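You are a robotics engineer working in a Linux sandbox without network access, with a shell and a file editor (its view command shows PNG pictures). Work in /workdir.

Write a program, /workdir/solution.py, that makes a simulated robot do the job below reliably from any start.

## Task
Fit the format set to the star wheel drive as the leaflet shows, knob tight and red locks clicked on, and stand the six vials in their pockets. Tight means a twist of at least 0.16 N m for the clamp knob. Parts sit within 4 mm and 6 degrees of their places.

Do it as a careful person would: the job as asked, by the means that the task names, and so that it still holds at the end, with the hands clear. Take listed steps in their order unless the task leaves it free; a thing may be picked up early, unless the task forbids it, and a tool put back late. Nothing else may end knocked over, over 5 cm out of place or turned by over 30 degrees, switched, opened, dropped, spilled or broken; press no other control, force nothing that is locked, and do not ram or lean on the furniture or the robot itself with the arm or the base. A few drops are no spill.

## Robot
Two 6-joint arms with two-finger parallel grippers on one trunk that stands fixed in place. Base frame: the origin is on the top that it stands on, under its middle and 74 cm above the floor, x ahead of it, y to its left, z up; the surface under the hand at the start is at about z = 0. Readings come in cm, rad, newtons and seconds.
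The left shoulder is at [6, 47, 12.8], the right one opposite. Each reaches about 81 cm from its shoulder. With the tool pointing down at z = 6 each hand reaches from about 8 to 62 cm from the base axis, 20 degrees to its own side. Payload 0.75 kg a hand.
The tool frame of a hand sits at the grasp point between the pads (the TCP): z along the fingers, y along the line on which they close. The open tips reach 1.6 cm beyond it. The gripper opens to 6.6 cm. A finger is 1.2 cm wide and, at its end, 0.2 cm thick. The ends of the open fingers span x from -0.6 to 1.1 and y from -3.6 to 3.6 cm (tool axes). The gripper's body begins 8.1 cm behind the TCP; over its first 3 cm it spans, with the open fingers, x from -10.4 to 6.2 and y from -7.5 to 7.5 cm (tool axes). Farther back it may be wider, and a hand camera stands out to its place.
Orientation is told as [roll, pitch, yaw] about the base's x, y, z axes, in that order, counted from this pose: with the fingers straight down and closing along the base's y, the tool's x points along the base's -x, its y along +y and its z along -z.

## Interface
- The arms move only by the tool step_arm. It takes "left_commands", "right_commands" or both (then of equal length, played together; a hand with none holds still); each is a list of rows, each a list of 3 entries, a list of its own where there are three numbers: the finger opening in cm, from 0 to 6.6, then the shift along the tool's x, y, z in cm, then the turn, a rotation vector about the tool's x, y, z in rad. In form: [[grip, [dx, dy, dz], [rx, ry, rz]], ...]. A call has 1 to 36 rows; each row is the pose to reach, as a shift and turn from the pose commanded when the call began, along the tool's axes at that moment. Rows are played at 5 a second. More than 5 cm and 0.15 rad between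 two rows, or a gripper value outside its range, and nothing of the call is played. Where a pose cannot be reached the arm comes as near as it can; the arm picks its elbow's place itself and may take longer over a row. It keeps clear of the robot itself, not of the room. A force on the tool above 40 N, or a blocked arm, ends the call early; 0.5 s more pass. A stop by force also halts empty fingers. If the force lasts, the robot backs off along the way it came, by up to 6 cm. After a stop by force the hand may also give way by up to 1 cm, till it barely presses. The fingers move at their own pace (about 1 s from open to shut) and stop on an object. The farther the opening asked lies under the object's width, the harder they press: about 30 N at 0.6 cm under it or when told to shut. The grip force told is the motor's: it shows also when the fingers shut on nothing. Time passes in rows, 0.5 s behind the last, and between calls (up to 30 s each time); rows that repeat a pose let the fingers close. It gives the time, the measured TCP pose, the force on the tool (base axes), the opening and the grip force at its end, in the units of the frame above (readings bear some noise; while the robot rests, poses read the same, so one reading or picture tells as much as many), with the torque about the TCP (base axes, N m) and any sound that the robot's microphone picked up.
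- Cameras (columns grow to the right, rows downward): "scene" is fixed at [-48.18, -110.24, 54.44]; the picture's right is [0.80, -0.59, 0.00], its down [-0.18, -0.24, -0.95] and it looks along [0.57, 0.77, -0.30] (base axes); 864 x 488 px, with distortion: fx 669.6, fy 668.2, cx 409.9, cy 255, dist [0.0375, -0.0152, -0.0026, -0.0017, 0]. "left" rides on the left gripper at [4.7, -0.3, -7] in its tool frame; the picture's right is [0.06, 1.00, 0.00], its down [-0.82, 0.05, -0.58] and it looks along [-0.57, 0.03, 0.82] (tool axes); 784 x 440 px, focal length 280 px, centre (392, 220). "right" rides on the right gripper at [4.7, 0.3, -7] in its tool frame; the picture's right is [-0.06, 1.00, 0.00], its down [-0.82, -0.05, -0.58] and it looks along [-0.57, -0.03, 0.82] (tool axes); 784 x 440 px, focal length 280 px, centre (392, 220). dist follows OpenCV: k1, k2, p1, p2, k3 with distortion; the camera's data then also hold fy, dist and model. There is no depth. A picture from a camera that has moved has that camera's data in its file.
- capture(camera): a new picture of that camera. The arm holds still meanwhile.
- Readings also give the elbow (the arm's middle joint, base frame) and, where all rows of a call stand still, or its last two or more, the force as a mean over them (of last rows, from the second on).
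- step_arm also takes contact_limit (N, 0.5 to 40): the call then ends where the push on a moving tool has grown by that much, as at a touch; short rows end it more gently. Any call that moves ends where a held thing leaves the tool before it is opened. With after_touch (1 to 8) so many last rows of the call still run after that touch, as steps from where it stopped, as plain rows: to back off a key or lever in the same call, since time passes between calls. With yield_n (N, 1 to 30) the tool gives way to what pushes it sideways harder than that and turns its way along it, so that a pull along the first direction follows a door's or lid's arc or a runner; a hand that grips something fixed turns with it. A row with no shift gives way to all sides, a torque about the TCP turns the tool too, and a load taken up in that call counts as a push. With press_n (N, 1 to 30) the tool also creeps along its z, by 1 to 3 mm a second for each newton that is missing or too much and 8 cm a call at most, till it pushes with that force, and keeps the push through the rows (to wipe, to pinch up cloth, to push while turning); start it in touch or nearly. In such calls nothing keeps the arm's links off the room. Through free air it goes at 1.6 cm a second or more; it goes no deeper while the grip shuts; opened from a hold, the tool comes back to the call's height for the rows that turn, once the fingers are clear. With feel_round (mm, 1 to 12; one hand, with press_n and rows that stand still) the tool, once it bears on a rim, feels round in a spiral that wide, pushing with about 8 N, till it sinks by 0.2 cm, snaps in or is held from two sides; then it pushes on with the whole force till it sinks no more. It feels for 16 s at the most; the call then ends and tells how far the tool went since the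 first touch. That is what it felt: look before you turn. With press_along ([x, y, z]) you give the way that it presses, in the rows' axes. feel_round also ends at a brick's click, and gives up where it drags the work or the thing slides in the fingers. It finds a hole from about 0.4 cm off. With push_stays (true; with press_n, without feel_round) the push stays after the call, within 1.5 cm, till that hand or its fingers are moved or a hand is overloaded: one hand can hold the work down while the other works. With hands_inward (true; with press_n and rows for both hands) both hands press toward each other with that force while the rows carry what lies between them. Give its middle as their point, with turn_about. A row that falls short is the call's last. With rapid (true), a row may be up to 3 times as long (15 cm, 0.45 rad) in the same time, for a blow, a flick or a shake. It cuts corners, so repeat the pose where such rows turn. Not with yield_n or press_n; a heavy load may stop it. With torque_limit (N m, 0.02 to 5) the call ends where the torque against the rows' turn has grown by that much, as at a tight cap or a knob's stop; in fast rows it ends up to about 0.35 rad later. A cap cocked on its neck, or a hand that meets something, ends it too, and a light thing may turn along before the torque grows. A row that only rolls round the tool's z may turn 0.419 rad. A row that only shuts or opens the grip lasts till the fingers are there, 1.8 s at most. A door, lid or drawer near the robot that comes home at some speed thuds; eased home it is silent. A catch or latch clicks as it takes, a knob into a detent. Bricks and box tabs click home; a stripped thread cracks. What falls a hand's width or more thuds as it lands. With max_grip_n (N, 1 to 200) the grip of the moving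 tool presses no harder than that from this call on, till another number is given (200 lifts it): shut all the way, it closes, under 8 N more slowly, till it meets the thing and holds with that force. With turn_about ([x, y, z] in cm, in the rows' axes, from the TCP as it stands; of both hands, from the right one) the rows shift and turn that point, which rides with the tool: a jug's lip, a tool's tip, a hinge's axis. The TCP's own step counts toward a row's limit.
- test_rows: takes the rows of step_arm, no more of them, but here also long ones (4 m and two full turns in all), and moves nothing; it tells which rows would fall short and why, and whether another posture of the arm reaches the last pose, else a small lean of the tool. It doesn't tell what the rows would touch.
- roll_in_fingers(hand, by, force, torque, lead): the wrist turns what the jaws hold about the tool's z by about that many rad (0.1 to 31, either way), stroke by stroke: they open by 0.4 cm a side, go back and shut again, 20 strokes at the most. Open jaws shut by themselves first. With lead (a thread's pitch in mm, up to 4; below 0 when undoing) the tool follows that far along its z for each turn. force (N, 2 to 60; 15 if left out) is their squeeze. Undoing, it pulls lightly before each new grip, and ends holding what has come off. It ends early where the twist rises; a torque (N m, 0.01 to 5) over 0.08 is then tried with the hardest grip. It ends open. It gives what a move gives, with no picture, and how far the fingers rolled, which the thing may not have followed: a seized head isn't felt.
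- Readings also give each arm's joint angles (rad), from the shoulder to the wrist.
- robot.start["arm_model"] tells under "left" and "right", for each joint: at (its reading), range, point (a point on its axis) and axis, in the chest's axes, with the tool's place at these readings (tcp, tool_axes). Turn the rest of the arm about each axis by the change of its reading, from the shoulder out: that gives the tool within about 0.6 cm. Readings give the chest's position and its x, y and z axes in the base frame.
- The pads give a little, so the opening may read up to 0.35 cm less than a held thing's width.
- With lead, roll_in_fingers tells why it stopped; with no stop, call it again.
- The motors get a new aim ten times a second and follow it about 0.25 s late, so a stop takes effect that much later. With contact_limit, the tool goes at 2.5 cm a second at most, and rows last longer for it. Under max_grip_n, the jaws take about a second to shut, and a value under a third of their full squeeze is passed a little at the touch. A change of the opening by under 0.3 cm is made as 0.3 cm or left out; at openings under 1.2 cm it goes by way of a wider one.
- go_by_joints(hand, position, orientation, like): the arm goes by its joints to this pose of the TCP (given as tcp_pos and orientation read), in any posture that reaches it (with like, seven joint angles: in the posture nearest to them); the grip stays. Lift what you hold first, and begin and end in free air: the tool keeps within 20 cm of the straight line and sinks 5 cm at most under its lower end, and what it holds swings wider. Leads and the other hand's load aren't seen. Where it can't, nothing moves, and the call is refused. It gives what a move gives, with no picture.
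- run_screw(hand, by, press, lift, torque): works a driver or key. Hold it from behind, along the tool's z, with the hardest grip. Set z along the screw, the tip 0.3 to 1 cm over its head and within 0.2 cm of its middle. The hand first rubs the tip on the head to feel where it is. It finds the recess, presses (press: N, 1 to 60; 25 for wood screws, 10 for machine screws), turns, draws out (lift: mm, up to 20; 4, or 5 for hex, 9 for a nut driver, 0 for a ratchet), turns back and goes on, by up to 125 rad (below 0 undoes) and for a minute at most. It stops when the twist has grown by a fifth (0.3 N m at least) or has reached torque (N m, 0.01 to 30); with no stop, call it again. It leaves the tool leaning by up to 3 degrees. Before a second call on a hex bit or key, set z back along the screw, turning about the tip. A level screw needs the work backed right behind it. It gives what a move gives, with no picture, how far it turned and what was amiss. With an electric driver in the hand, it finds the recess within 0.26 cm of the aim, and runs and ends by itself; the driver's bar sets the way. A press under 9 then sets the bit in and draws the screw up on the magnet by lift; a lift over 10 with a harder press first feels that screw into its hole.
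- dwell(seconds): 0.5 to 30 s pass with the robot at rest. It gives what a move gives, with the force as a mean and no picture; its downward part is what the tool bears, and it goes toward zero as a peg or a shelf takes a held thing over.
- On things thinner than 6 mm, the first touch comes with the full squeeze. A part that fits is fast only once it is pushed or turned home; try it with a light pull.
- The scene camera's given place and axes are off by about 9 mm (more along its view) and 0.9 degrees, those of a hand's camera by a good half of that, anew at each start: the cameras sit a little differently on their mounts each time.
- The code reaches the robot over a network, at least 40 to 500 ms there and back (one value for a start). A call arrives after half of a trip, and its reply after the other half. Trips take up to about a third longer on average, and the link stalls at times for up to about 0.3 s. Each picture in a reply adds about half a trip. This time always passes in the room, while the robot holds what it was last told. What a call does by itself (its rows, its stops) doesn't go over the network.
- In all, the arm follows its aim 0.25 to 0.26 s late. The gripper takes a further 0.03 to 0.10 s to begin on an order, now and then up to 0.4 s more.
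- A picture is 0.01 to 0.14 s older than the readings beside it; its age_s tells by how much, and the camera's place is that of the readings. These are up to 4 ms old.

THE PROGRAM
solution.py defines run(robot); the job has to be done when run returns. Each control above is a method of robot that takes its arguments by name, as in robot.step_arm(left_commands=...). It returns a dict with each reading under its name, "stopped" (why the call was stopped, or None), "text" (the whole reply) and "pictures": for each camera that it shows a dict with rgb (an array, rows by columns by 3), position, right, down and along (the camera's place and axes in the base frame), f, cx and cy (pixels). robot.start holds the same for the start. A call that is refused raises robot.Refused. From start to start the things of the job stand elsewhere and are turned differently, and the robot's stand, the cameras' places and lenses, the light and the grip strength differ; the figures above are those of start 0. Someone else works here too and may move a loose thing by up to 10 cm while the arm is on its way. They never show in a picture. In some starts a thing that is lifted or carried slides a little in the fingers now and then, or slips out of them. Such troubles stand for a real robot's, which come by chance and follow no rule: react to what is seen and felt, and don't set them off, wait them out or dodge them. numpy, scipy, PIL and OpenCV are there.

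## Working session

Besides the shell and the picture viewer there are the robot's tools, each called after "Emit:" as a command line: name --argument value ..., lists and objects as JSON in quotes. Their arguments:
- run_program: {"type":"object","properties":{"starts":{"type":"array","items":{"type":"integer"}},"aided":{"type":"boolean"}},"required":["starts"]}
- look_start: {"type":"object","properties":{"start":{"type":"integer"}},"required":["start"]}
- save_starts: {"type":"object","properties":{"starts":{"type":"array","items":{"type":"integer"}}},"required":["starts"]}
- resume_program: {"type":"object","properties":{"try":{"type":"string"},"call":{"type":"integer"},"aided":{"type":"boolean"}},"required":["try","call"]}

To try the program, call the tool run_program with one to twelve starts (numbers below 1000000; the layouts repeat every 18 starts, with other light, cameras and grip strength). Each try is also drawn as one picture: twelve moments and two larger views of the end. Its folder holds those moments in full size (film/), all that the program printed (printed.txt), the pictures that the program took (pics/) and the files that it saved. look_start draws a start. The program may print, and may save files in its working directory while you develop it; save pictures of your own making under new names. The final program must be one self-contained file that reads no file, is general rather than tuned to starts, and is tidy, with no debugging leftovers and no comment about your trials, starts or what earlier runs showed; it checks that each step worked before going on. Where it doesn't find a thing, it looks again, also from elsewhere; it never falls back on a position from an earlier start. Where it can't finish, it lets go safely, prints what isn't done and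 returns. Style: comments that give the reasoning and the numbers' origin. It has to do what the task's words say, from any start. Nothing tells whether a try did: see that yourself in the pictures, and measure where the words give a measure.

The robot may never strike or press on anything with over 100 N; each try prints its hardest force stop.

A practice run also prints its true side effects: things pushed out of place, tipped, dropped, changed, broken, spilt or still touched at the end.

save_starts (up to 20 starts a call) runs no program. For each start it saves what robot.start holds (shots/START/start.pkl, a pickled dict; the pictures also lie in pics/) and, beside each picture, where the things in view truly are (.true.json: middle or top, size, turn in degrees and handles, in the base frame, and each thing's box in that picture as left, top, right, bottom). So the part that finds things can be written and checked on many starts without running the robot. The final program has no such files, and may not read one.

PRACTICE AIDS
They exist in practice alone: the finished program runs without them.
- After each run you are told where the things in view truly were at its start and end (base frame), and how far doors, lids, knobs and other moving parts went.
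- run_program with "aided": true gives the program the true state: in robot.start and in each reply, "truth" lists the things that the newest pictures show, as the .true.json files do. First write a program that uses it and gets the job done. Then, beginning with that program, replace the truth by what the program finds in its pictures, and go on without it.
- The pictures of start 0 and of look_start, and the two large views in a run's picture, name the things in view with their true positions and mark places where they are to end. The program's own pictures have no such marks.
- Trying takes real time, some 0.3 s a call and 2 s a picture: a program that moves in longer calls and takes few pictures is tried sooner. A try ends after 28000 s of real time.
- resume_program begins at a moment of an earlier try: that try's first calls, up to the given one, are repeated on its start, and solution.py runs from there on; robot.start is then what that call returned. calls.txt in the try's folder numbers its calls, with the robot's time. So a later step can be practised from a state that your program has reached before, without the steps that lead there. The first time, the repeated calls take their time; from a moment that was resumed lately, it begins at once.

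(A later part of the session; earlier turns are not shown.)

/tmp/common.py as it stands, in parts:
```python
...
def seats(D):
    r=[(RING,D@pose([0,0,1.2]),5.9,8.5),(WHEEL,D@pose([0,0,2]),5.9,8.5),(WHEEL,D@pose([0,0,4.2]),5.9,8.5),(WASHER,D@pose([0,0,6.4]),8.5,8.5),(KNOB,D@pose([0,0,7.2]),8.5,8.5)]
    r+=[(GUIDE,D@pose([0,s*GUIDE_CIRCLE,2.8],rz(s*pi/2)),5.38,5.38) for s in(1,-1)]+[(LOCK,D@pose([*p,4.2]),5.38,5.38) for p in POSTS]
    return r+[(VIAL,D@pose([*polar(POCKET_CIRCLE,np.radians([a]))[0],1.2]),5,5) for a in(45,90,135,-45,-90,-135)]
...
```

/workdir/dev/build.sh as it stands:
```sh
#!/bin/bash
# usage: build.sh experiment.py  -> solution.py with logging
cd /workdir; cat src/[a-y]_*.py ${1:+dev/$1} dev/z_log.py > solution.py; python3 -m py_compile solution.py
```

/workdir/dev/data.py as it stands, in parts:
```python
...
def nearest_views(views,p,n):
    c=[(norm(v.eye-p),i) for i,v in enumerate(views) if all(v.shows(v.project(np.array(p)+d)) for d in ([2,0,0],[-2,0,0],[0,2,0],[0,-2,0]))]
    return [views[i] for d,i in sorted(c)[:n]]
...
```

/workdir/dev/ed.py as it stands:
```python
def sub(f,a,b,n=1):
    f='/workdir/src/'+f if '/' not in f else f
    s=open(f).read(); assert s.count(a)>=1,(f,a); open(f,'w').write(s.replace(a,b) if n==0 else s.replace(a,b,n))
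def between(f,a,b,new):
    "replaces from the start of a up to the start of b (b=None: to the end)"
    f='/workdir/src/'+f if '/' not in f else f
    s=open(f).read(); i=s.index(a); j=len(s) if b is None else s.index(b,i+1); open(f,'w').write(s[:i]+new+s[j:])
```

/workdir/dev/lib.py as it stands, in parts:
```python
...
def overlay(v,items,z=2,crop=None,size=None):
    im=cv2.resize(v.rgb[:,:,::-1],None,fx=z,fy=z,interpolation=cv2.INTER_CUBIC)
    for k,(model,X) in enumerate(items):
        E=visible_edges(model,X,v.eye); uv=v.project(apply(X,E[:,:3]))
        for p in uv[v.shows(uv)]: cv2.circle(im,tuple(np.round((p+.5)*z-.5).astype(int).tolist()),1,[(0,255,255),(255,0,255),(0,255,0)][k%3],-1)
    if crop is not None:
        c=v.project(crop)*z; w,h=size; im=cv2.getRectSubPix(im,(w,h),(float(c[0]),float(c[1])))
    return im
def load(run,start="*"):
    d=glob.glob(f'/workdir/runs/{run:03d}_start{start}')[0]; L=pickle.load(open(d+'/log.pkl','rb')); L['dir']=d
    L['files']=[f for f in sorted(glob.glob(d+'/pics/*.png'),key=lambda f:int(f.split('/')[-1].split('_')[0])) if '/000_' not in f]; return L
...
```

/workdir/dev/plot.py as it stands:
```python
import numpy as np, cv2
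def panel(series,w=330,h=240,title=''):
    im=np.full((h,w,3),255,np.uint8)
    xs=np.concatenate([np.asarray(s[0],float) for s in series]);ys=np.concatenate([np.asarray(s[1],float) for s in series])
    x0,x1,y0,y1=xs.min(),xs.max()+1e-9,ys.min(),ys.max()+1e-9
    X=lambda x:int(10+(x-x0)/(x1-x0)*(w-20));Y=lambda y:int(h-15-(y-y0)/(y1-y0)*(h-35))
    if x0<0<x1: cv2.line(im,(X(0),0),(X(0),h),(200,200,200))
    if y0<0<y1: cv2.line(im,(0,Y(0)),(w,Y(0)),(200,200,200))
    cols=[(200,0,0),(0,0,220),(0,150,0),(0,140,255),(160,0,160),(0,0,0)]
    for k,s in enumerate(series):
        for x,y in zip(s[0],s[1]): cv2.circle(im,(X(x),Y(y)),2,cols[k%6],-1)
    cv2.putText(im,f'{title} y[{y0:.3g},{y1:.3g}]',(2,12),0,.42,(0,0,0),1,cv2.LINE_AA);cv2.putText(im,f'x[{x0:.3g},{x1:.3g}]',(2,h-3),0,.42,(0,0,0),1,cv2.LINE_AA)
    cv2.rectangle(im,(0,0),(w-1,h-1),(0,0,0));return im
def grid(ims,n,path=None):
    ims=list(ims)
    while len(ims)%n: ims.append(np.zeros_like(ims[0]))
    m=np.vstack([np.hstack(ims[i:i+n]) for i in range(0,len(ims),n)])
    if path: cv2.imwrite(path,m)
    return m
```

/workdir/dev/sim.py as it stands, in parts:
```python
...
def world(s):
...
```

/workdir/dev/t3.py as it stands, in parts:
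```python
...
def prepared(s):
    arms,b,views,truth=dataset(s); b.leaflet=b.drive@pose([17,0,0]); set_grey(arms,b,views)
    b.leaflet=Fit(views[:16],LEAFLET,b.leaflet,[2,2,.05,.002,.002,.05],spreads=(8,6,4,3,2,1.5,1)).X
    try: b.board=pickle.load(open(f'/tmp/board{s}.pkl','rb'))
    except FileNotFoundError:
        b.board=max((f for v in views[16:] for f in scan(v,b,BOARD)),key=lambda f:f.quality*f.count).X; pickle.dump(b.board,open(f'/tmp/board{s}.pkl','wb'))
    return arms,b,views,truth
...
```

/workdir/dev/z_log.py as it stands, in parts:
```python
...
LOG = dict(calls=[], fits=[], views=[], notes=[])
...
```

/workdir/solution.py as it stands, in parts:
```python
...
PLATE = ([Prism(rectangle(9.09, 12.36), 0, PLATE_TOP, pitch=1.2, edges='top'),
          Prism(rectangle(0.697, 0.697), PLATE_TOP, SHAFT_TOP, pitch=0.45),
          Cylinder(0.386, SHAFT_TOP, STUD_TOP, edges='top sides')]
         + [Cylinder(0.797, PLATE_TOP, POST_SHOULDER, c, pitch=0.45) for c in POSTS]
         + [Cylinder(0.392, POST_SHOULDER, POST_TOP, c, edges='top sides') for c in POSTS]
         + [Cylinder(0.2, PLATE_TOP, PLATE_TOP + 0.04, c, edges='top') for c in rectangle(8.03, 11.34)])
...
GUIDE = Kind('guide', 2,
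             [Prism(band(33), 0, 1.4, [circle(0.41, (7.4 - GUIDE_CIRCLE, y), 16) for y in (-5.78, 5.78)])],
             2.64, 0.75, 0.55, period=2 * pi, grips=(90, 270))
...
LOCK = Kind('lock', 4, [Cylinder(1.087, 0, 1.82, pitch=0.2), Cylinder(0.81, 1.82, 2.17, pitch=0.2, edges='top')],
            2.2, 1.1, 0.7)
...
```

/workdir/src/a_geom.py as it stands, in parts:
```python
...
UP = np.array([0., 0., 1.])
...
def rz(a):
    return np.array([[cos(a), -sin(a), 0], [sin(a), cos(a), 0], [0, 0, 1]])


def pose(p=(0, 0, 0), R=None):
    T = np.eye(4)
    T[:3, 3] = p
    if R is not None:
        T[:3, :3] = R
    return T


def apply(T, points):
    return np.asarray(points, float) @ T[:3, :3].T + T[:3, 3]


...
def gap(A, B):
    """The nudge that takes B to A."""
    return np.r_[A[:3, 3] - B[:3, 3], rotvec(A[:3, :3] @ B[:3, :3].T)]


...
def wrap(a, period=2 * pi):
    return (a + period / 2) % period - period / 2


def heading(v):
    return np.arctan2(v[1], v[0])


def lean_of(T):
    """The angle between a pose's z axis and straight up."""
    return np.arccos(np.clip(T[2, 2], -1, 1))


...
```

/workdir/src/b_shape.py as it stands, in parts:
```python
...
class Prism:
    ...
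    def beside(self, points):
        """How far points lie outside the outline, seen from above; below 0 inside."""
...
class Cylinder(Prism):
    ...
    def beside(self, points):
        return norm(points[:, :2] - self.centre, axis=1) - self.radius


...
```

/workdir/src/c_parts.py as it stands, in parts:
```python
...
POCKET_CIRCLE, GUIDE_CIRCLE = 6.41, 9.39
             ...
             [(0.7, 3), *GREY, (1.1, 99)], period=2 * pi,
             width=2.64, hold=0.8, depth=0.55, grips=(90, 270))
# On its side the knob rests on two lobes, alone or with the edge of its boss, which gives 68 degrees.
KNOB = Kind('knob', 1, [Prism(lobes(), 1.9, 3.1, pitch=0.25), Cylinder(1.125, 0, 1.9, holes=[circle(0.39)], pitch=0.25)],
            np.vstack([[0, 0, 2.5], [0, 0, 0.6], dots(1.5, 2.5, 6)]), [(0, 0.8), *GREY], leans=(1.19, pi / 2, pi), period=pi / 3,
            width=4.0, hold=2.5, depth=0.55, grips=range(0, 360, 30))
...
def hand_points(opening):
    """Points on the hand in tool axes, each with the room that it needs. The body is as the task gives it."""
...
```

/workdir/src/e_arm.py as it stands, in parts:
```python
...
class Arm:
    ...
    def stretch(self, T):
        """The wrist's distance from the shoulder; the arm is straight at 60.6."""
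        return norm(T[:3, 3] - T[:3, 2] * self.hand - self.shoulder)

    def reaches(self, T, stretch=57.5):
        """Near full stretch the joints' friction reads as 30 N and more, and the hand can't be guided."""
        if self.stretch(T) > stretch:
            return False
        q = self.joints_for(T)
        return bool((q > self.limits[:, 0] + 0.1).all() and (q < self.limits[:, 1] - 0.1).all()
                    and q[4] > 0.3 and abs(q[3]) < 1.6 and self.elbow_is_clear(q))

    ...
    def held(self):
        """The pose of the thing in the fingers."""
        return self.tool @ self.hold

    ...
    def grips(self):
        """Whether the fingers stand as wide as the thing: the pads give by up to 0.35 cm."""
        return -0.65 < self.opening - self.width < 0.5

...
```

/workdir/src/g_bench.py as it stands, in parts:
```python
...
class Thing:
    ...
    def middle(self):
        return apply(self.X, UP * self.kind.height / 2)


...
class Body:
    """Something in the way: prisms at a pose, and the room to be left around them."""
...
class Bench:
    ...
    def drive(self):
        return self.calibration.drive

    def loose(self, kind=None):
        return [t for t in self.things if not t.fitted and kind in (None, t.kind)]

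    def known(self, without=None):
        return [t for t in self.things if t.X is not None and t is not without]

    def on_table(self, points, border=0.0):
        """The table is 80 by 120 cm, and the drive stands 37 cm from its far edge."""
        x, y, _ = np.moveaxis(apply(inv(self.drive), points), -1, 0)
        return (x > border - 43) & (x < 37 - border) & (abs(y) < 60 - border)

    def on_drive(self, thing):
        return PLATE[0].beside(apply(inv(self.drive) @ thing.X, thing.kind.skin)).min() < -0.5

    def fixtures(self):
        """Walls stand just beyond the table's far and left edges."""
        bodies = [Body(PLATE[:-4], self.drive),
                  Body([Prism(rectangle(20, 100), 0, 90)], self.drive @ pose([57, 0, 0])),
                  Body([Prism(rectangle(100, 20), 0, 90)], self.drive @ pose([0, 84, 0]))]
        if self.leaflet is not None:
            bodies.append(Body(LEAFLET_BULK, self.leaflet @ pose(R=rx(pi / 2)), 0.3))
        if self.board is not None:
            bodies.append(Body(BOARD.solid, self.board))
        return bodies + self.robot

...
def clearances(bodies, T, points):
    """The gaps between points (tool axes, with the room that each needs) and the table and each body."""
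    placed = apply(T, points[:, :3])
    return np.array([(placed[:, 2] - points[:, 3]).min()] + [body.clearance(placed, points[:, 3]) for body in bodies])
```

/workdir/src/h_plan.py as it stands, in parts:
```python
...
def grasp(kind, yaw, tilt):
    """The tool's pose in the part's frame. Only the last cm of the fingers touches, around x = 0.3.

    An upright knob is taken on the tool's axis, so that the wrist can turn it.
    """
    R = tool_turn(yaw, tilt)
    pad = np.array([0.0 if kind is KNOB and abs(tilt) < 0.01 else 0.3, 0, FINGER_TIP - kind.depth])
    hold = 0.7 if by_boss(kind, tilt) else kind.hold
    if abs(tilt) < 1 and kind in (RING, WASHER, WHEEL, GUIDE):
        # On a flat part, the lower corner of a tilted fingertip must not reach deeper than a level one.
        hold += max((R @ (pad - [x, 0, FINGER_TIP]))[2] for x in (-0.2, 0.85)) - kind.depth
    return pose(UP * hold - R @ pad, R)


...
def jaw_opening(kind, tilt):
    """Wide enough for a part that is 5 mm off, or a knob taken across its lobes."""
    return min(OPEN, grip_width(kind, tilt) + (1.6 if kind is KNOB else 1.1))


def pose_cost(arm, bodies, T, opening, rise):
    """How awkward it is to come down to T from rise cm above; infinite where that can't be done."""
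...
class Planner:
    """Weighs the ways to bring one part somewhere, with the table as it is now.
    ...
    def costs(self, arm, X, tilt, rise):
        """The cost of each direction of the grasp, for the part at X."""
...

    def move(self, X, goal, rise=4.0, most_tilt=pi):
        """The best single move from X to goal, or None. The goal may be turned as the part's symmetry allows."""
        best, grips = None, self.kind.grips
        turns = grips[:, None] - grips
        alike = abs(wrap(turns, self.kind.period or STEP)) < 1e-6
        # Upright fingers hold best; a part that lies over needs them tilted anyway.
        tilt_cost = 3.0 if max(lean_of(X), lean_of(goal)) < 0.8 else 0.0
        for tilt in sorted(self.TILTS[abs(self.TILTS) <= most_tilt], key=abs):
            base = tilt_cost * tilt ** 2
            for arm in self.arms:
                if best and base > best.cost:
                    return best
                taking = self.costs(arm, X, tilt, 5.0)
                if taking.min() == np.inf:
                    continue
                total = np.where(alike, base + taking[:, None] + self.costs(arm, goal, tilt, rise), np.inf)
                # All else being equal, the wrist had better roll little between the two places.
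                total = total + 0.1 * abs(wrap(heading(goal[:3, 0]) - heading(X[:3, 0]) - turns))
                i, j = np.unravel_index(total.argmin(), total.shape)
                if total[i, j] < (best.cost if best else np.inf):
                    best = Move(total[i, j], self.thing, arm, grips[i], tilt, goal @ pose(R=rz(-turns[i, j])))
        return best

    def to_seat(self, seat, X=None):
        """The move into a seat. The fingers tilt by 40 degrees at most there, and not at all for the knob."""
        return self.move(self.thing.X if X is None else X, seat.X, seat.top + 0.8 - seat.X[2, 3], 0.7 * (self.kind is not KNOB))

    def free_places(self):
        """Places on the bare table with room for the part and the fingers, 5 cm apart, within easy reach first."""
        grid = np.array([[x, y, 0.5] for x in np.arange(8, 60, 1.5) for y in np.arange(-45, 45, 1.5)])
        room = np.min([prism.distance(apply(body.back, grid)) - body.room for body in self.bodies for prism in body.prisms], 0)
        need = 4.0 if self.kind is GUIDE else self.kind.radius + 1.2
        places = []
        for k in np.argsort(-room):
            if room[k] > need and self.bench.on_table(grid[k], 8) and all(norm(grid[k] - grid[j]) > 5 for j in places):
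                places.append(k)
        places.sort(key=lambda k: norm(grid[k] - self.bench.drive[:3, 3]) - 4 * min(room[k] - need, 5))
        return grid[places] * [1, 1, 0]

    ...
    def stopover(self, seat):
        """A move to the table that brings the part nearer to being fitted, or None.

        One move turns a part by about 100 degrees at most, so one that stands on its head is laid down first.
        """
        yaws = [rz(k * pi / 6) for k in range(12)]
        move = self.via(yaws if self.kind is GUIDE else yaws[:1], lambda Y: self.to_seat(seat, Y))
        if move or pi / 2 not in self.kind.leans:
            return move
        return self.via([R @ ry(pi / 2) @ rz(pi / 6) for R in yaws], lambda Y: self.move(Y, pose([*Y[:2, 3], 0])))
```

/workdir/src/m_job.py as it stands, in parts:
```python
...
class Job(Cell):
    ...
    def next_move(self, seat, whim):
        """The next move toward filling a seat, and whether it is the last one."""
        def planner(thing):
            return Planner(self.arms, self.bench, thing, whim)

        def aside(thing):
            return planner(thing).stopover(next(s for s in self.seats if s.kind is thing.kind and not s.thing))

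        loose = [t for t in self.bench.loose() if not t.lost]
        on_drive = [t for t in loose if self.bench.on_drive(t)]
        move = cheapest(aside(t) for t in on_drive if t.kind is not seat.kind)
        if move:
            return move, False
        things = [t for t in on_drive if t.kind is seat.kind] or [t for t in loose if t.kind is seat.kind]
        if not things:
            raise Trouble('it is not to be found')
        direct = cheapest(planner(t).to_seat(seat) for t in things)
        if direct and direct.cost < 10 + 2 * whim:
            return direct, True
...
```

```bash
cd /workdir/dev; cat > t8.py <<'E'
from sim import *
def why(job,t,X,rise,tilts=(-40,-20,0,20,40)):
    P=Planner(job.arms,job.bench,t)
    for arm in job.arms:
        for tilt in np.radians(tilts):
            out=[]
            for yaw in t.kind.grips[::max(1,len(t.kind.grips)//8)]:
                T=X@grasp(t.kind,yaw,tilt); g=clearances(P.bodies,T,hand_points(jaw_opening(t.kind,tilt)))
                out.append('%s/%.0f/%.1f#%d/%.0f'%('r' if arm.reaches(T) else '-',arm.stretch(T),g[1:].min(),g[1:].argmin(),min(99,pose_cost(arm,P.bodies,T,jaw_opening(t.kind,tilt),rise))))
            if any(o[0]=='r' for o in out): print(arm.name,round(tilt*57.3),' '.join(out))
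if __name__=='__main__':
    job=world(5); b=job.bench
    for seat in job.seats[:6]:
        while True:
            m,last=job.next_move(seat,0); m.thing.X=m.goal
            if last: m.thing.fitted=True; seat.thing=m.thing; break
    t=b.loose(GUIDE)[0]; print(t.X[:3,3],heading(t.X[:3,0])*57.3); print([(i+9,u.kind.name[:4],np.round(u.X[:2,3]).tolist()) for i,u in enumerate(b.known(t))], len(b.fixtures()))
    why(job,t,t.X,5); print('goal'); why(job,t,job.seats[6].X,3.4)
    job=world(7); b=job.bench
    for seat in job.seats[:9]:
        while True:
            m,last=job.next_move(seat,0); m.thing.X=m.goal
            if last: m.thing.fitted=True; seat.thing=m.thing; break
    t=b.loose(LOCK)[0]; print(t.X[:3,3]); why(job,t,t.X,5); print('goal'); why(job,t,job.seats[9].X,2)
E
python3 t8.py
```

```text
[ 16.954 -47.878   0.   ] 176.01296440512414
[(9, 'bron', [28.0, -4.0]), (10, 'wash', [28.0, -4.0]), (11, 'star', [28.0, -4.0]), (12, 'star', [28.0, -4.0]), (13, 'guid', [28.0, 5.0]), (14, 'vial', [49.0, -38.0]), (15, 'vial', [33.0, -35.0]), (16, 'vial', [18.0, -25.0]), (17, 'vial', [49.0, -31.0]), (18, 'vial', [21.0, -34.0]), (19, 'vial', [43.0, -53.0]), (20, 'knob', [28.0, -4.0]), (21, 'lock', [14.0, 33.0]), (22, 'lock', [10.0, 3.0]), (23, 'lock', [0.0, -15.0])] 9
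right -40 r/18/-2.6#8/99 r/18/-2.6#8/99
right -20 r/15/-4.2#8/99 r/15/-4.2#8/99
right 0 r/14/-4.2#8/99 r/14/-4.1#8/99
right 20 r/15/-4.2#8/99 r/15/-4.2#8/99
right 40 r/18/-2.7#8/99 r/18/-2.7#8/99
goal
right -40 r/50/-0.3#11/99 r/35/-0.3#11/99
right -20 r/46/-0.2#11/99 r/38/-0.2#11/99
right 0 r/42/0.3#11/5 r/42/0.3#11/6
right 20 r/38/0.1#11/8 r/46/0.1#11/9
right 40 r/35/-0.3#11/99 r/49/-0.3#11/99
[50.    -0.3    0.015]
left -40 -/78/-6.7#3/99 -/74/-8.1#3/99 -/64/-6.4#3/99 r/54/-0.4#14/99 r/51/-1.0#14/99 -/58/-2.4#21/99 -/68/-1.3#13/99 -/76/-1.7#3/99
left 40 r/52/-0.7#14/99 -/58/-2.0#21/99 -/68/-0.8#11/99 -/76/-1.6#3/99 -/78/-5.2#3/99 -/73/-6.5#3/99 -/64/-4.5#3/99 r/55/-0.5#14/99
right -40 -/67/-6.7#3/99 -/75/-8.1#3/99 -/78/-6.4#3/99 -/74/-0.4#14/99 -/65/-1.0#14/99 r/55/-2.4#21/99 r/51/-1.3#13/99 r/56/-1.7#3/99
right 40 -/65/-0.7#14/99 r/55/-2.0#21/99 r/51/-0.8#11/99 r/57/-1.6#3/99 -/67/-5.2#3/99 -/75/-6.5#3/99 -/77/-4.5#3/99 -/74/-0.5#14/99
goal
left -40 -/71/-0.4#21/99 -/61/-0.8#21/99 r/53/-1.0#23/99 r/52/0.4#13/7 -/60/0.2#13/99 -/71/-1.2#17/99 -/77/0.2#13/99 -/77/0.4#13/99
left 40 -/60/0.2#13/99 -/70/0.2#13/99 -/77/0.2#13/99 -/77/0.4#13/99 -/71/-0.3#21/99 -/61/-0.8#21/99 r/53/-0.7#21/99 r/53/0.4#13/6
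right -40 r/54/-0.4#21/99 -/58/-0.8#21/99 r/56/-1.0#23/99 r/49/0.4#13/5 r/39/0.2#13/6 -/32/-1.2#17/99 r/35/0.2#13/8 r/45/0.4#13/7
right -20 r/50/0.3#13/7 r/53/-0.9#21/99 r/52/-0.3#21/99 r/47/0.4#13/5 r/42/0.3#13/5 r/39/0.3#13/7 r/40/0.3#13/6 r/45/0.4#13/6
right 0 r/46/0.4#13/4 r/46/0.4#13/4 r/46/0.4#13/5 r/46/0.5#13/5 r/46/0.4#13/5 -/46/0.4#13/99 r/46/0.4#13/6 r/46/0.5#13/5
right 20 r/42/0.3#13/5 r/39/0.3#13/5 r/41/0.3#13/6 r/45/0.4#13/6 r/50/0.3#13/8 -/52/-0.0#21/99 r/51/0.3#13/9 r/47/0.4#13/6
right 40 r/39/0.2#13/7 -/32/0.2#13/99 r/36/0.2#13/8 r/45/0.4#13/7 r/54/-0.3#21/99 -/58/-0.8#21/99 r/56/-0.7#21/99 r/49/0.4#13/6
```

```bash
cd /workdir/dev; cat > t9.py <<'E'
from t3 import *
arms,b,views,truth=prepared(5); p=np.array([15,-48,0.]); ims=[]
for v in nearest_views(views,p,2):
    items=[(bd.prisms,bd.X) for bd in b.robot[3:]]
    ims.append(overlay(v,items,2,p,(780,600)))
grid(ims,2,'/workdir/viz/a.png')
import sim
for s in range(18):
    job=sim.world(s)
    for t in job.bench.things:
        for c,name in (([6,47],'L'),([6,-47],'R'),([0,0],'mast')):
            d=norm(t.X[:2,3]-c)
            if d<(17 if name!='mast' else 13): print(s,t.kind.name,name,'%.1f'%d,np.round(t.X[:2,3]-c),end='; ')
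E
python3 t9.py
```

```text
0 vial R 13.2 [13.  2.]; 0 vial R 16.2 [14.  8.]; 0 knob L 15.9 [14. -7.]; 0 lock mast 11.6 [11. -2.]; 3 vial R 14.1 [-0. 14.]; 5 guide R 11.0 [11. -1.]; 5 lock L 16.0 [  8. -14.]; 5 lock mast 10.2 [10.  3.]; 7 vial R 14.8 [12.  9.]; 8 knob L 16.9 [ 13. -10.]; 10 bronze ring L 15.8 [15. -5.]; 11 vial R 13.4 [13. -1.]; 12 vial R 15.8 [14.  7.]; 14 lock mast 7.5 [ 2. -7.]; 15 knob L 16.1 [14. -8.]; 16 lock mast 11.7 [12. -1.]; 
```

View /workdir/viz/a.png

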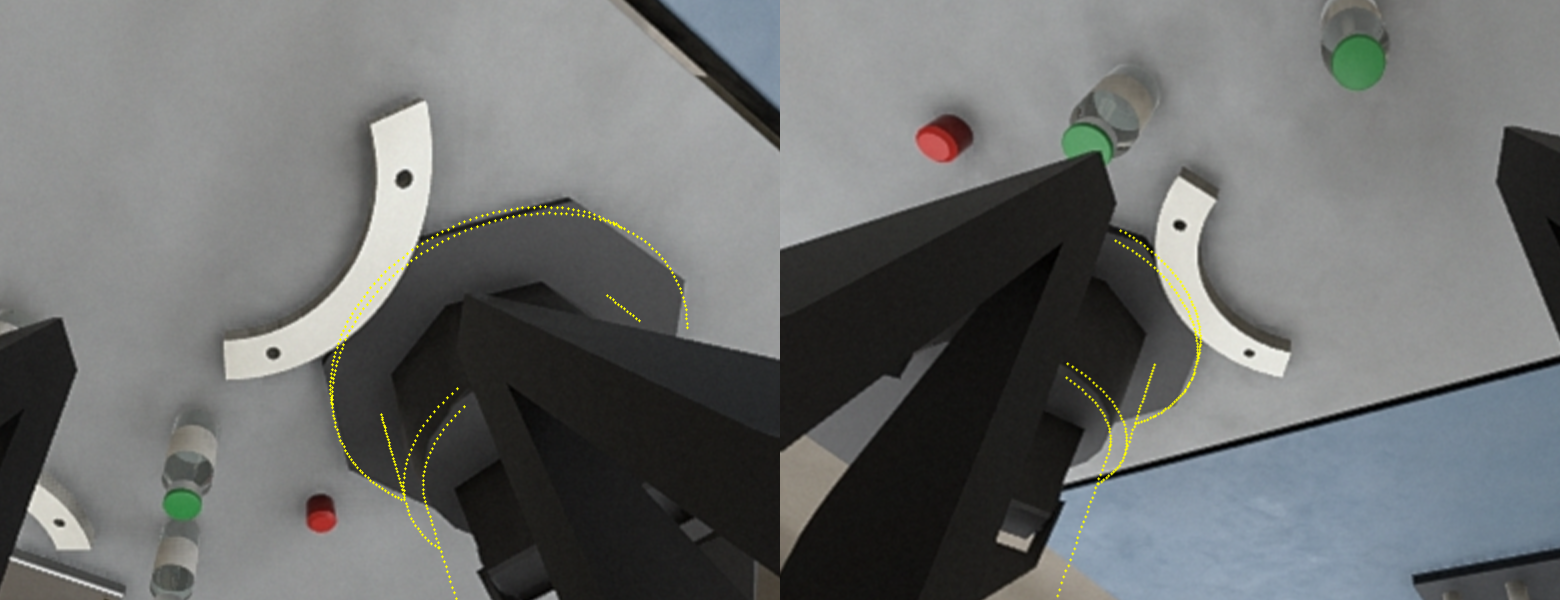

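```bash
cd /workdir/dev; python3 - <<'E'
from ed import *
sub('c_parts.py',"grips=(90, 270))","grips=(45, 65, 90, 115, 135, 225, 245, 270, 295, 315))")
sub('h_plan.py','''    return pose(UP * hold - R @ pad, R)
''','''    # A guide is taken at that place on its arc where the fingers close squarely across it.
    along = GUIDE_CIRCLE * (rz(off_centre(kind, yaw))[:, 0] - [1, 0, 0])
    return pose(UP * hold + along - R @ pad, R)


def off_centre(kind, yaw):
    return wrap(yaw - pi / 2, pi) * (kind is GUIDE)
''')
between('h_plan.py','    def move(self','        best, grips','''    def move(self, X, goal, seat=None):
        """The best single move from X to goal, or None. The goal may be turned as the part's symmetry allows.

        Into a seat the fingers tilt by 40 degrees at most, and not at all for the knob; a guide is held at its middle.
        """
        rise, most_tilt = (seat.top + 0.8 - goal[2, 3], 0.7 * (self.kind is not KNOB)) if seat else (4.0, pi)
        lever = abs(off_centre(self.kind, self.kind.grips)) * (1e6 if seat else 6)
''')
sub('h_plan.py',"taking = self.costs(arm, X, tilt, 5.0)","taking = self.costs(arm, X, tilt, 5.0) + np.where(lever < 99, lever, np.inf)")
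between('h_plan.py','    def to_seat','    def free_places','''    def to_seat(self, seat):
        return self.move(self.thing.X, seat.X, seat)

''')
sub('h_plan.py',"lambda Y: self.to_seat(seat, Y))","lambda Y: self.move(Y, seat.X, seat))")
E
cat > t8.py <<'E'
from sim import *
import sys
def ease(P,t):
    best=(np.inf,)
    for arm in P.arms:
        for tilt in np.radians(range(-50,51,10)):
            c=P.costs(arm,t.X,tilt,5.)+3*tilt**2+6*abs(off_centre(t.kind,t.kind.grips)); k=c.argmin()
            if c[k]<best[0]:
                g=clearances(P.bodies,t.X@grasp(t.kind,t.kind.grips[k],tilt),hand_points(jaw_opening(t.kind,tilt)))[1:]; best=(round(c[k],1),arm.name[0],round(tilt*57.3),round(g.min(),2),int(g.argmin()))
    return best
for s in map(int,sys.argv[1:]):
    job=world(s); b=job.bench
    for t in b.things:
        P=Planner(job.arms,b,t); now=ease(P,t); P=Planner(job.arms,b,t); last=max(i for i,x in enumerate(job.seats) if x.kind is t.kind)
        P.bodies=b.fixtures()+[Body(u.kind.solid,u.X) for u in b.things if u is not t and max(i for i,x in enumerate(job.seats) if x.kind is u.kind)>=last]+[Body(x.kind.solid,x.X) for x in job.seats[:last]]; later=ease(P,t)
        if later[0]>4.5: print(s,t.kind.name[:5],np.round(t.X[:2,3]-b.drive[:2,3]),'now',*now,'later',*later,flush=True)
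E
export OMP_NUM_THREADS=1; (timeout 550 python3 t8.py 0 1 2 3 4 5 6 7 8 > /tmp/a.txt 2>&1 & timeout 550 python3 t8.py 9 10 11 12 13 14 15 16 17 > /tmp/b.txt 2>&1; wait); cat /tmp/a.txt /tmp/b.txt; python3 sim.py 5
```

```text
1 vial [ 27. -26.] now 4.8 r -30 0.67 14 later 5.1 r -30 0.67 8
1 lock [13.  4.] now 3.2 r 30 1.2 0 later 7.9 r 30 0.52 18
2 lock [14.  3.] now 3.1 r 30 1.4 0 later 6.6 r 30 0.41 3
5 bronz [-2. -4.] now 5.4 r 0 0.14 0 later 5.4 r 0 0.14 0
5 guide [-11. -44.] now 5.9 r -10 2.23 8 later 5.9 r -10 2.23 8
6 washe [-3.  3.] now 5.8 r 10 0.14 0 later inf
7 lock [12.  4.] now 4.1 l 30 0.63 0 later 9.3 r 30 0.29 0
8 washe [ 6. 36.] now 4.9 l 0 0.18 4 later 4.9 l 0 0.18 4
8 knob [-14.  36.] now inf later inf
9 lock [12.  1.] now 3.6 r 20 1.05 0 later 10.9 r 20 0.14 0
10 knob [-2.  3.] now 1.3 l 10 1.75 0 later inf
10 lock [ 11. -10.] now 3.8 r 20 0.69 0 later 9.5 r 20 0.06 23
13 lock [13.  6.] now 3.0 l 30 1.08 0 later 9.0 l 30 0.3 21
14 knob [-12.  34.] now inf later inf
14 lock [-31.  -8.] now 5.5 r -30 0.82 5 later 5.6 r -30 0.82 5
15 bronz [10. 43.] now 5.6 l -30 0.21 4 later 5.6 l -30 0.21 4
15 washe [-1. -4.] now 5.5 r 10 0.14 0 later inf
17 bronz [1. 4.] now 5.7 r 20 0.14 0 later 5.7 r 20 0.14 0
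5 24s br:R0/11 st:L10/3 st:L10/4 wa:L-20/7 kn:[knob l0/6(12,-4)0]R0/3 gu:R10/9 gu:[guid r-10/14(10,-10)0]R0/7 lo:L-20/7 lo:R0/6 lo:R-20/8 vi:R10/5 vi:R0/6 vi:R-10/7 vi:R0/4 vi:R10/5 vi:R-20/9
```

```bash
cd /workdir/dev; python3 - <<'E'
from ed import *
between('g_bench.py','    def on_drive','    def fixtures','''    def behind_drive(self, point):
        """Once the drive is built up, the hand hardly fits between it and the leaflet."""
        x, y, _ = apply(inv(self.drive), point)
        return 0 < x < 22 and abs(y) < 13

    def in_the_way(self, thing):
        on_plate = PLATE[0].beside(apply(inv(self.drive) @ thing.X, thing.kind.skin)).min() < -0.5
        return on_plate or self.behind_drive(thing.middle)

''')
sub('h_plan.py',"            if room[k] > need and self.bench.on_table(grid[k], 8) and all(norm(grid[k] - grid[j]) > 5 for j in places):",
"            if (room[k] > need and self.bench.on_table(grid[k], 8) and not self.bench.behind_drive(grid[k])\n                    and all(norm(grid[k] - grid[j]) > 5 for j in places)):")
sub('m_job.py','on_drive = [t for t in loose if self.bench.on_drive(t)]','in_the_way = [t for t in loose if self.bench.in_the_way(t)]')
sub('m_job.py','for t in on_drive if','for t in in_the_way if',0)
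E
cat > x_job.py <<'E'


# ---- tracing
MM = np.array([10, 10, 10, 57.3, 57.3, 57.3])
def traced(cls, name):
    def deco(f):
        old = getattr(cls, name) if cls else globals()[name]
        def new(*a, **k): return f(old, *a, **k)
        setattr(cls, name, new) if cls else globals().__setitem__(name, new)
    return deco
def now(): return LOG['calls'][-1][2]['time_s']
def V(a): return '[' + ' '.join('%.1f' % x for x in a) + ']'
def snap(job):
    LOG.setdefault('snap', []).append(dict(call=ROBOT.n, things=[(t.kind.name, t.X, t.lost, t.fitted) for t in job.bench.things], seats=[(s.X, job.bench.things.index(s.thing) if s.thing else None) for s in job.seats],
        board=job.bench.board, leaflet=job.bench.leaflet, place=job.calibration.place, arms=[(a.errors, a.grey, a.lag, a.grip, a.biases[-9:]) for a in job.arms], out=job.out.name))
@traced(Job, 'survey')
def _(old, job):
    old(job); LOG['cal'] = (job.calibration.place, [a.errors for a in job.arms]); globals()['JOB'] = job
    print('survey t%.0f cpu%.0f' % (now(), time.process_time()), V(job.calibration.place * [1, 1, 57.3]), 'missing', [t.kind.name for t in job.bench.things if t.lost])
@traced(Job, 'fill')
def _(old, job, seat):
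    snap(job); print('== %s call %d t%.0f' % (seat.kind.name, ROBOT.n, now())); return old(job, seat)
@traced(Job, 'search')
def _(old, job, kind):
    n = ROBOT.caps; before = {t: t.X for t in job.bench.loose(kind) if t.lost}; old(job, kind)
    print(' search', kind.name, ROBOT.caps - n, 'pics', ['LOST' if t.lost else (V(t.middle), 'lean %.0f' % (57.3 * lean_of(t.X)), 'was', X is not None and V(X[:3, 3])) for t, X in before.items()])
@traced(Job, 'take')
def _(old, job, m):
    X = m.thing.X; n = ROBOT.n
    try: old(job, m)
    finally: print(' take c%d p%d %s %s tilt %.0f cost %.0f at %s to %s seen %s' % (n, ROBOT.caps, m.thing.kind.name[:5], m.arm.name[0], m.tilt * 57.3, m.cost, V(X[:3, 3]), V(m.goal[:3, 3]), V(gap(m.thing.X, X) * MM)), 'down', V(gap(m.arm.tool, m.thing.X @ m.grasp)[:3] * 10), 'open', m.arm.opening)
@traced(Job, 'check_hold')
def _(old, job, arm):
    H = arm.hold; n = len(LOG['fits'])
    try: return old(job, arm)
    finally: print('  hold p%d q%s' % (ROBOT.caps, ' '.join('%.2f' % f['q'] for f in LOG['fits'][n:n + 1] + sorted(LOG['fits'][n + 1:], key=lambda f: -f['q'])[:1])), V(gap(arm.hold, H) * MM), 'open', arm.opening, 'z %.2f' % arm.held[2, 3])
@traced(Job, 'aim')
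def _(old, job, view, seat, goal):
    r = old(job, view, seat, goal); f = LOG['fits'][-1]; print('  aim q%.2f n%d' % (f['q'], f['n']), V((gap(r, goal) * MM)[[0, 1, 5]])); return r
TRACE = []
@traced(Job, 'descend')
def _(old, job, arm, seat, goal):
    TRACE.clear(); TRACE.append(goal); h = V(gap(arm.held, goal) * MM)
    try: return old(job, arm, seat, goal)
    finally: print('  descend from', h, ' '.join(TRACE[1:]), 'end', V(gap(arm.held, goal) * MM)); TRACE.clear()
for name in ('sink', 'rub'):
    @traced(Arm, name)
    def _(old, arm, *a, name=name):
        r = old(arm, *a)
        if TRACE: TRACE.append('%s%.2f' % (name[0].upper() if name == 'rub' else '', arm.held[2, 3]) + (V(gap(arm.held, TRACE[0])[:2] * 10) if len(TRACE) == 1 or name == 'rub' else ''))
        return r
@traced(Job, 'click')
def _(old, job, arm):
    n = ROBOT.n; r = old(job, arm); print('  click', r, ROBOT.n - n, 'pushes', repr(arm.heard), 'z %.2f' % arm.held[2, 3]); return r
ROLLS = []
@traced(Arm, 'roll')
def _(old, arm, angle, *a, **k):
    r = old(arm, angle, *a, **k); ROLLS.append(('|' if angle < 0 else '%.2f%s@%.1f' % (arm.twist, 'S' * bool(r['stopped']), arm.q[5]))); return r
@traced(Job, 'screw')
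def _(old, job, arm, opening):
    ROLLS.clear(); r = old(job, arm, opening); print('  screw', r, ' '.join(ROLLS), repr(arm.heard)); return r
@traced(Job, 'seen_at')
def _(old, job, views, thing, goal):
    n = len(LOG['fits']); r = old(job, views, thing, goal); f = max(LOG['fits'][n:], key=lambda f: f['q'] * (f['n'] > 20))
    print('  seen p%d %s q%.2f n%d' % (ROBOT.caps, 'MISSING' * r[1], f['q'], f['n']), V(gap(f['X'], goal) * MM)); return r
@traced(Job, 'finish')
def _(old, job):
    old(job); print('end t%.0f cpu%.0f' % (now(), time.process_time()), 'heard', [(i, c[2]['heard']) for i, c in enumerate(LOG['calls']) if c[2].get('heard')])
E
./build.sh x_job.py
```

```text
(no output)
```

Emit:
run_program --starts '[0,8,12]' --aided true

```text
start 0: the program ran to its end; ended at 184 s after 66 calls; force stops 0; side effects: none; picture: runs/016_start0/film.png
truly, at the start (base frame, cm): bronze thrust ring middle [45.5, 37.9, 1.6], turned 157.0 degrees; thick steel washer middle [40.2, 45.6, 0.4], turned -43.0 degrees; star wheel middle [19.3, 20.4, 1.1], turned -88.0 degrees; star wheel middle [37.2, 18.5, 1.1], turned -110.0 degrees; curved guide middle [28.5, -22.4, 0.7], turned -82.0 degrees; curved guide middle [27.1, -30.7, 0.7], turned -88.0 degrees; test vial middle [38.6, -40.2, 3.9], turned -78.0 degrees; test vial middle [19.0, -44.8, 3.9], turned 137.0 degrees; test vial middle [41.7, -25.8, 3.9], turned 155.0 degrees; test vial middle [56.4, -30.0, 3.9], turned -14.0 degrees; test vial middle [19.9, -38.6, 3.9], turned -81.0 degrees; test vial middle [40.0, -53.4, 3.9], turned 11.0 degrees; clamp knob middle [20.1, 39.6, 1.6], turned 163.0 degrees; quick lock middle [11.4, -2.1, 1.1], turned 18.0 degrees; quick lock middle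 [10.8, -19.1, 1.1], turned -117.0 degrees; quick lock middle [13.6, 3.6, 1.1], turned 64.0 degrees
truly, at the end (base frame, cm): bronze thrust ring middle [45.5, 37.9, 1.6], turned 157.0 degrees; thick steel washer middle [40.2, 45.6, 0.4], turned -43.0 degrees; star wheel middle [19.3, 20.4, 1.1], turned -88.0 degrees; star wheel middle [37.2, 18.5, 1.1], turned -110.0 degrees; curved guide middle [28.5, -22.4, 0.7], turned -82.0 degrees; curved guide middle [27.1, -30.7, 0.7], turned -88.0 degrees; test vial middle [38.6, -40.2, 3.9], turned -78.0 degrees; test vial middle [19.0, -44.8, 3.9], turned 137.0 degrees; test vial middle [41.7, -25.8, 3.9], turned 155.0 degrees; test vial middle [56.4, -30.0, 3.9], turned -14.0 degrees; test vial middle [19.9, -38.6, 3.9], turned -81.0 degrees; test vial middle [40.0, -53.4, 3.9], turned 11.0 degrees; clamp knob middle [20.1, 39.6, 1.6], turned 163.0 degrees; quick lock middle [11.4, -2.1, 1.1], turned 18.0 degrees; quick lock middle [10.8, -19.1, 1.1], turned -117.0 degrees; quick lock middle [13.6, 3.6, 1.1], turned 64.0 degrees
real 313 s; cpu 144 calls 66 pics 28

start 8: the program ran to its end; ended at 174 s after 65 calls; force stops 0; side effects: none; picture: runs/016_start8/film.png
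truly, at the start (base frame, cm): bronze thrust ring middle [46.2, 40.7, 1.6], turned 145.0 degrees; thick steel washer middle [39.3, 37.4, 1.6], turned -63.0 degrees; star wheel middle [12.5, 15.1, 1.1], turned -118.0 degrees; star wheel middle [42.2, 23.5, 1.1], turned -110.0 degrees; curved guide middle [33.0, -18.7, 0.7], turned -90.0 degrees; curved guide middle [36.9, -25.9, 0.7], turned -91.0 degrees; test vial middle [29.8, -33.4, 3.9], turned -36.0 degrees; test vial middle [36.0, -38.0, 3.9], turned -85.0 degrees; test vial middle [7.9, -18.3, 3.9], turned -68.0 degrees; test vial middle [33.0, -47.1, 3.9], turned -92.0 degrees; test vial middle [59.2, -27.6, 3.9], turned -121.0 degrees; test vial middle [44.9, -40.6, 3.9], turned -159.0 degrees; clamp knob middle [19.2, 36.5, 1.6], turned 165.0 degrees; quick lock middle [16.0, -11.5, 1.1], turned 124.0 degrees; quick lock middle [45.8, -7.6, 1.1], turned -178.0 degrees; quick lock middle [13.6, -6.2, 1.1], turned 107.0 degrees
truly, at the end (base frame, cm): bronze thrust ring middle [46.2, 40.7, 1.6], turned 145.0 degrees; thick steel washer middle [39.3, 37.4, 1.6], turned -63.0 degrees; star wheel middle [12.5, 15.1, 1.1], turned -118.0 degrees; star wheel middle [42.2, 23.5, 1.1], turned -110.0 degrees; curved guide middle [33.0, -18.7, 0.7], turned -90.0 degrees; curved guide middle [36.9, -25.9, 0.7], turned -91.0 degrees; test vial middle [29.8, -33.4, 3.9], turned -36.0 degrees; test vial middle [36.0, -38.0, 3.9], turned -85.0 degrees; test vial middle [7.9, -18.3, 3.9], turned -68.0 degrees; test vial middle [33.0, -47.1, 3.9], turned -92.0 degrees; test vial middle [59.2, -27.6, 3.9], turned -121.0 degrees; test vial middle [44.9, -40.6, 3.9], turned -159.0 degrees; clamp knob middle [19.2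, 36.5, 1.6], turned 165.0 degrees; quick lock middle [16.0, -11.5, 1.1], turned 124.0 degrees; quick lock middle [45.8, -7.6, 1.1], turned -178.0 degrees; quick lock middle [13.6, -6.2, 1.1], turned 107.0 degrees
real 308 s; cpu 132 calls 65 pics 28

start 12: the program ran to its end; ended at 150 s after 64 calls; force stops 0; side effects: none; picture: runs/016_start12/film.png
truly, at the start (base frame, cm): bronze thrust ring middle [35.5, 44.7, 0.4], turned -103.0 degrees; thick steel washer middle [17.4, 2.7, 0.4], turned -172.0 degrees; star wheel middle [22.2, 22.6, 1.1], turned 10.0 degrees; star wheel middle [47.2, 18.5, 1.1], turned -110.0 degrees; curved guide middle [39.4, -22.3, 0.7], turned -96.0 degrees; curved guide middle [38.8, -33.8, 0.7], turned -76.0 degrees; test vial middle [52.7, -44.5, 3.9], turned -56.0 degrees; test vial middle [38.0, -43.2, 3.9], turned -137.0 degrees; test vial middle [14.4, -8.0, 3.9], turned -18.0 degrees; test vial middle [64.3, -32.6, 3.9], turned -36.0 degrees; test vial middle [20.1, -39.8, 3.9], turned -61.0 degrees; test vial middle [51.2, -14.5, 3.9], turned -142.0 degrees; clamp knob middle [30.0, 35.8, 1.8], turned -123.0 degrees; quick lock middle [26.3, 10.4, 1.1], turned -104.0 degrees; quick lock middle [22.3, -28.0, 1.1], turned -57.0 degrees; quick lock middle [23.9, -16.0, 1.1], turned 164.0 degrees
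truly, at the end (base frame, cm): thick steel washer middle [17.4, 2.7, 0.4], turned -172.0 degrees; star wheel middle [22.2, 22.6, 1.1], turned 10.0 degrees; star wheel middle [47.2, 18.5, 1.1], turned -110.0 degrees; curved guide middle [39.4, -22.3, 0.7], turned -96.0 degrees; curved guide middle [38.8, -33.8, 0.7], turned -76.0 degrees; test vial middle [52.7, -44.5, 3.9], turned -56.0 degrees; test vial middle [38.0, -43.2, 3.9], turned -137.0 degrees; test vial middle [14.4, -8.0, 3.9], turned -18.0 degrees; test vial middle [64.3, -32.6, 3.9], turned -36.0 degrees; test vial middle [20.1, -39.8, 3.9], turned -61.0 degrees; test vial middle [51.2, -14.5, 3.9], turned -142.0 degrees; clamp knob middle [30.0, 35.8, 1.8], turned -123.0 degrees; quick lock middle [26.3, 10.4, 1.1], turned -104.0 degrees; quick lock middle [22.3, -28.0, 1.1], turned -57.0 degrees; quick lock middle [23.9, -16.0, 1.1], turned 164.0 degrees; quick lock middle [55.7, -31.4, 1.1], turned 168.0 degrees
real 294 s; cpu 131 calls 64 pics 28
```

```bash
cd /workdir/runs; cat 016_start0/out.txt; tail -5 016_start8/out.txt; ls 016_start0
```

```text
Traceback (most recent call last):
  File "solution.py", line 1942, in run
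    _run(r)
    ~~~~^^^
  File "solution.py", line 1833, in run
    job.do()
    ~~~~~~^^
  File "solution.py", line 1813, in do
    self.survey()
    ~~~~~~~~~~~^^
  File "solution.py", line 1844, in new
    def new(*a, **k): return f(old, *a, **k)
                             ~^^^^^^^^^^^^^^
  File "solution.py", line 1855, in _
    print('survey t%.0f cpu%.0f' % (now(), time.process_time()), V(job.calibration.place * [1, 1, 57.3]), 'missing', [t.kind.name for t in job.bench.things if t.lost])
                                    ~~~^^
  File "solution.py", line 1847, in now
    def now(): return LOG['calls'][-1][2]['time_s']
                      ~~~~~~~~~~~~~~~~~~~^^^^^^^^^^
KeyError: 'time_s'

  File "solution.py", line 1847, in now
    def now(): return LOG['calls'][-1][2]['time_s']
                      ~~~~~~~~~~~~~~~~~~~^^^^^^^^^^
KeyError: 'time_s'

calls.txt
film
film.png
log.pkl
out.txt
pics
printed.txt
solution.py
```

```bash
cd /workdir/dev; sed -i "s/^def now(): .*/def now(): return next(c[2]['time_s'] for c in LOG['calls'][::-1] if 'time_s' in c[2])/" x_job.py; ./build.sh x_job.py; wc -l ../src/*; python3 -m pyflakes ../solution.py 2>&1 | head; cat ../runs/016_start0/printed.txt | cut -c1-200; python3 - <<'E'
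from lib import *
L=load(16,0); c=[c for c in L['calls'] if c[0]=='step_arm'][-1]; print({k:v for k,v in c[2].items() if k not in('truth','text','pictures')}.keys())
E
```

```text
   85 ../src/a_geom.py
  133 ../src/b_shape.py
  135 ../src/c_parts.py
  173 ../src/d_vision.py
  247 ../src/e_arm.py
   72 ../src/f_calib.py
  134 ../src/g_bench.py
  136 ../src/g_find.py
  166 ../src/h_plan.py
  121 ../src/i_travel.py
  131 ../src/j_cell.py
  303 ../src/m_job.py
 1836 total
python3.13: No module named pyflakes
real 313 s; cpu 144 calls 66 pics 28
dict_keys(['stopped', 'time_s', 'left_tcp_pos', 'left_orientation', 'left_ft_force', 'left_mean force', 'left_ft_torque', 'left_opening', 'left_grip_force', 'left_joint angles', 'left_elbow', 'right_tcp_pos', 'right_orientation', 'right_ft_force', 'right_mean force', 'right_ft_torque', 'right_opening', 'right_grip_force', 'right_joint angles', 'right_elbow', "left joints allow a turn about the tool's z of", 'chest position', 'chest axes'])
```

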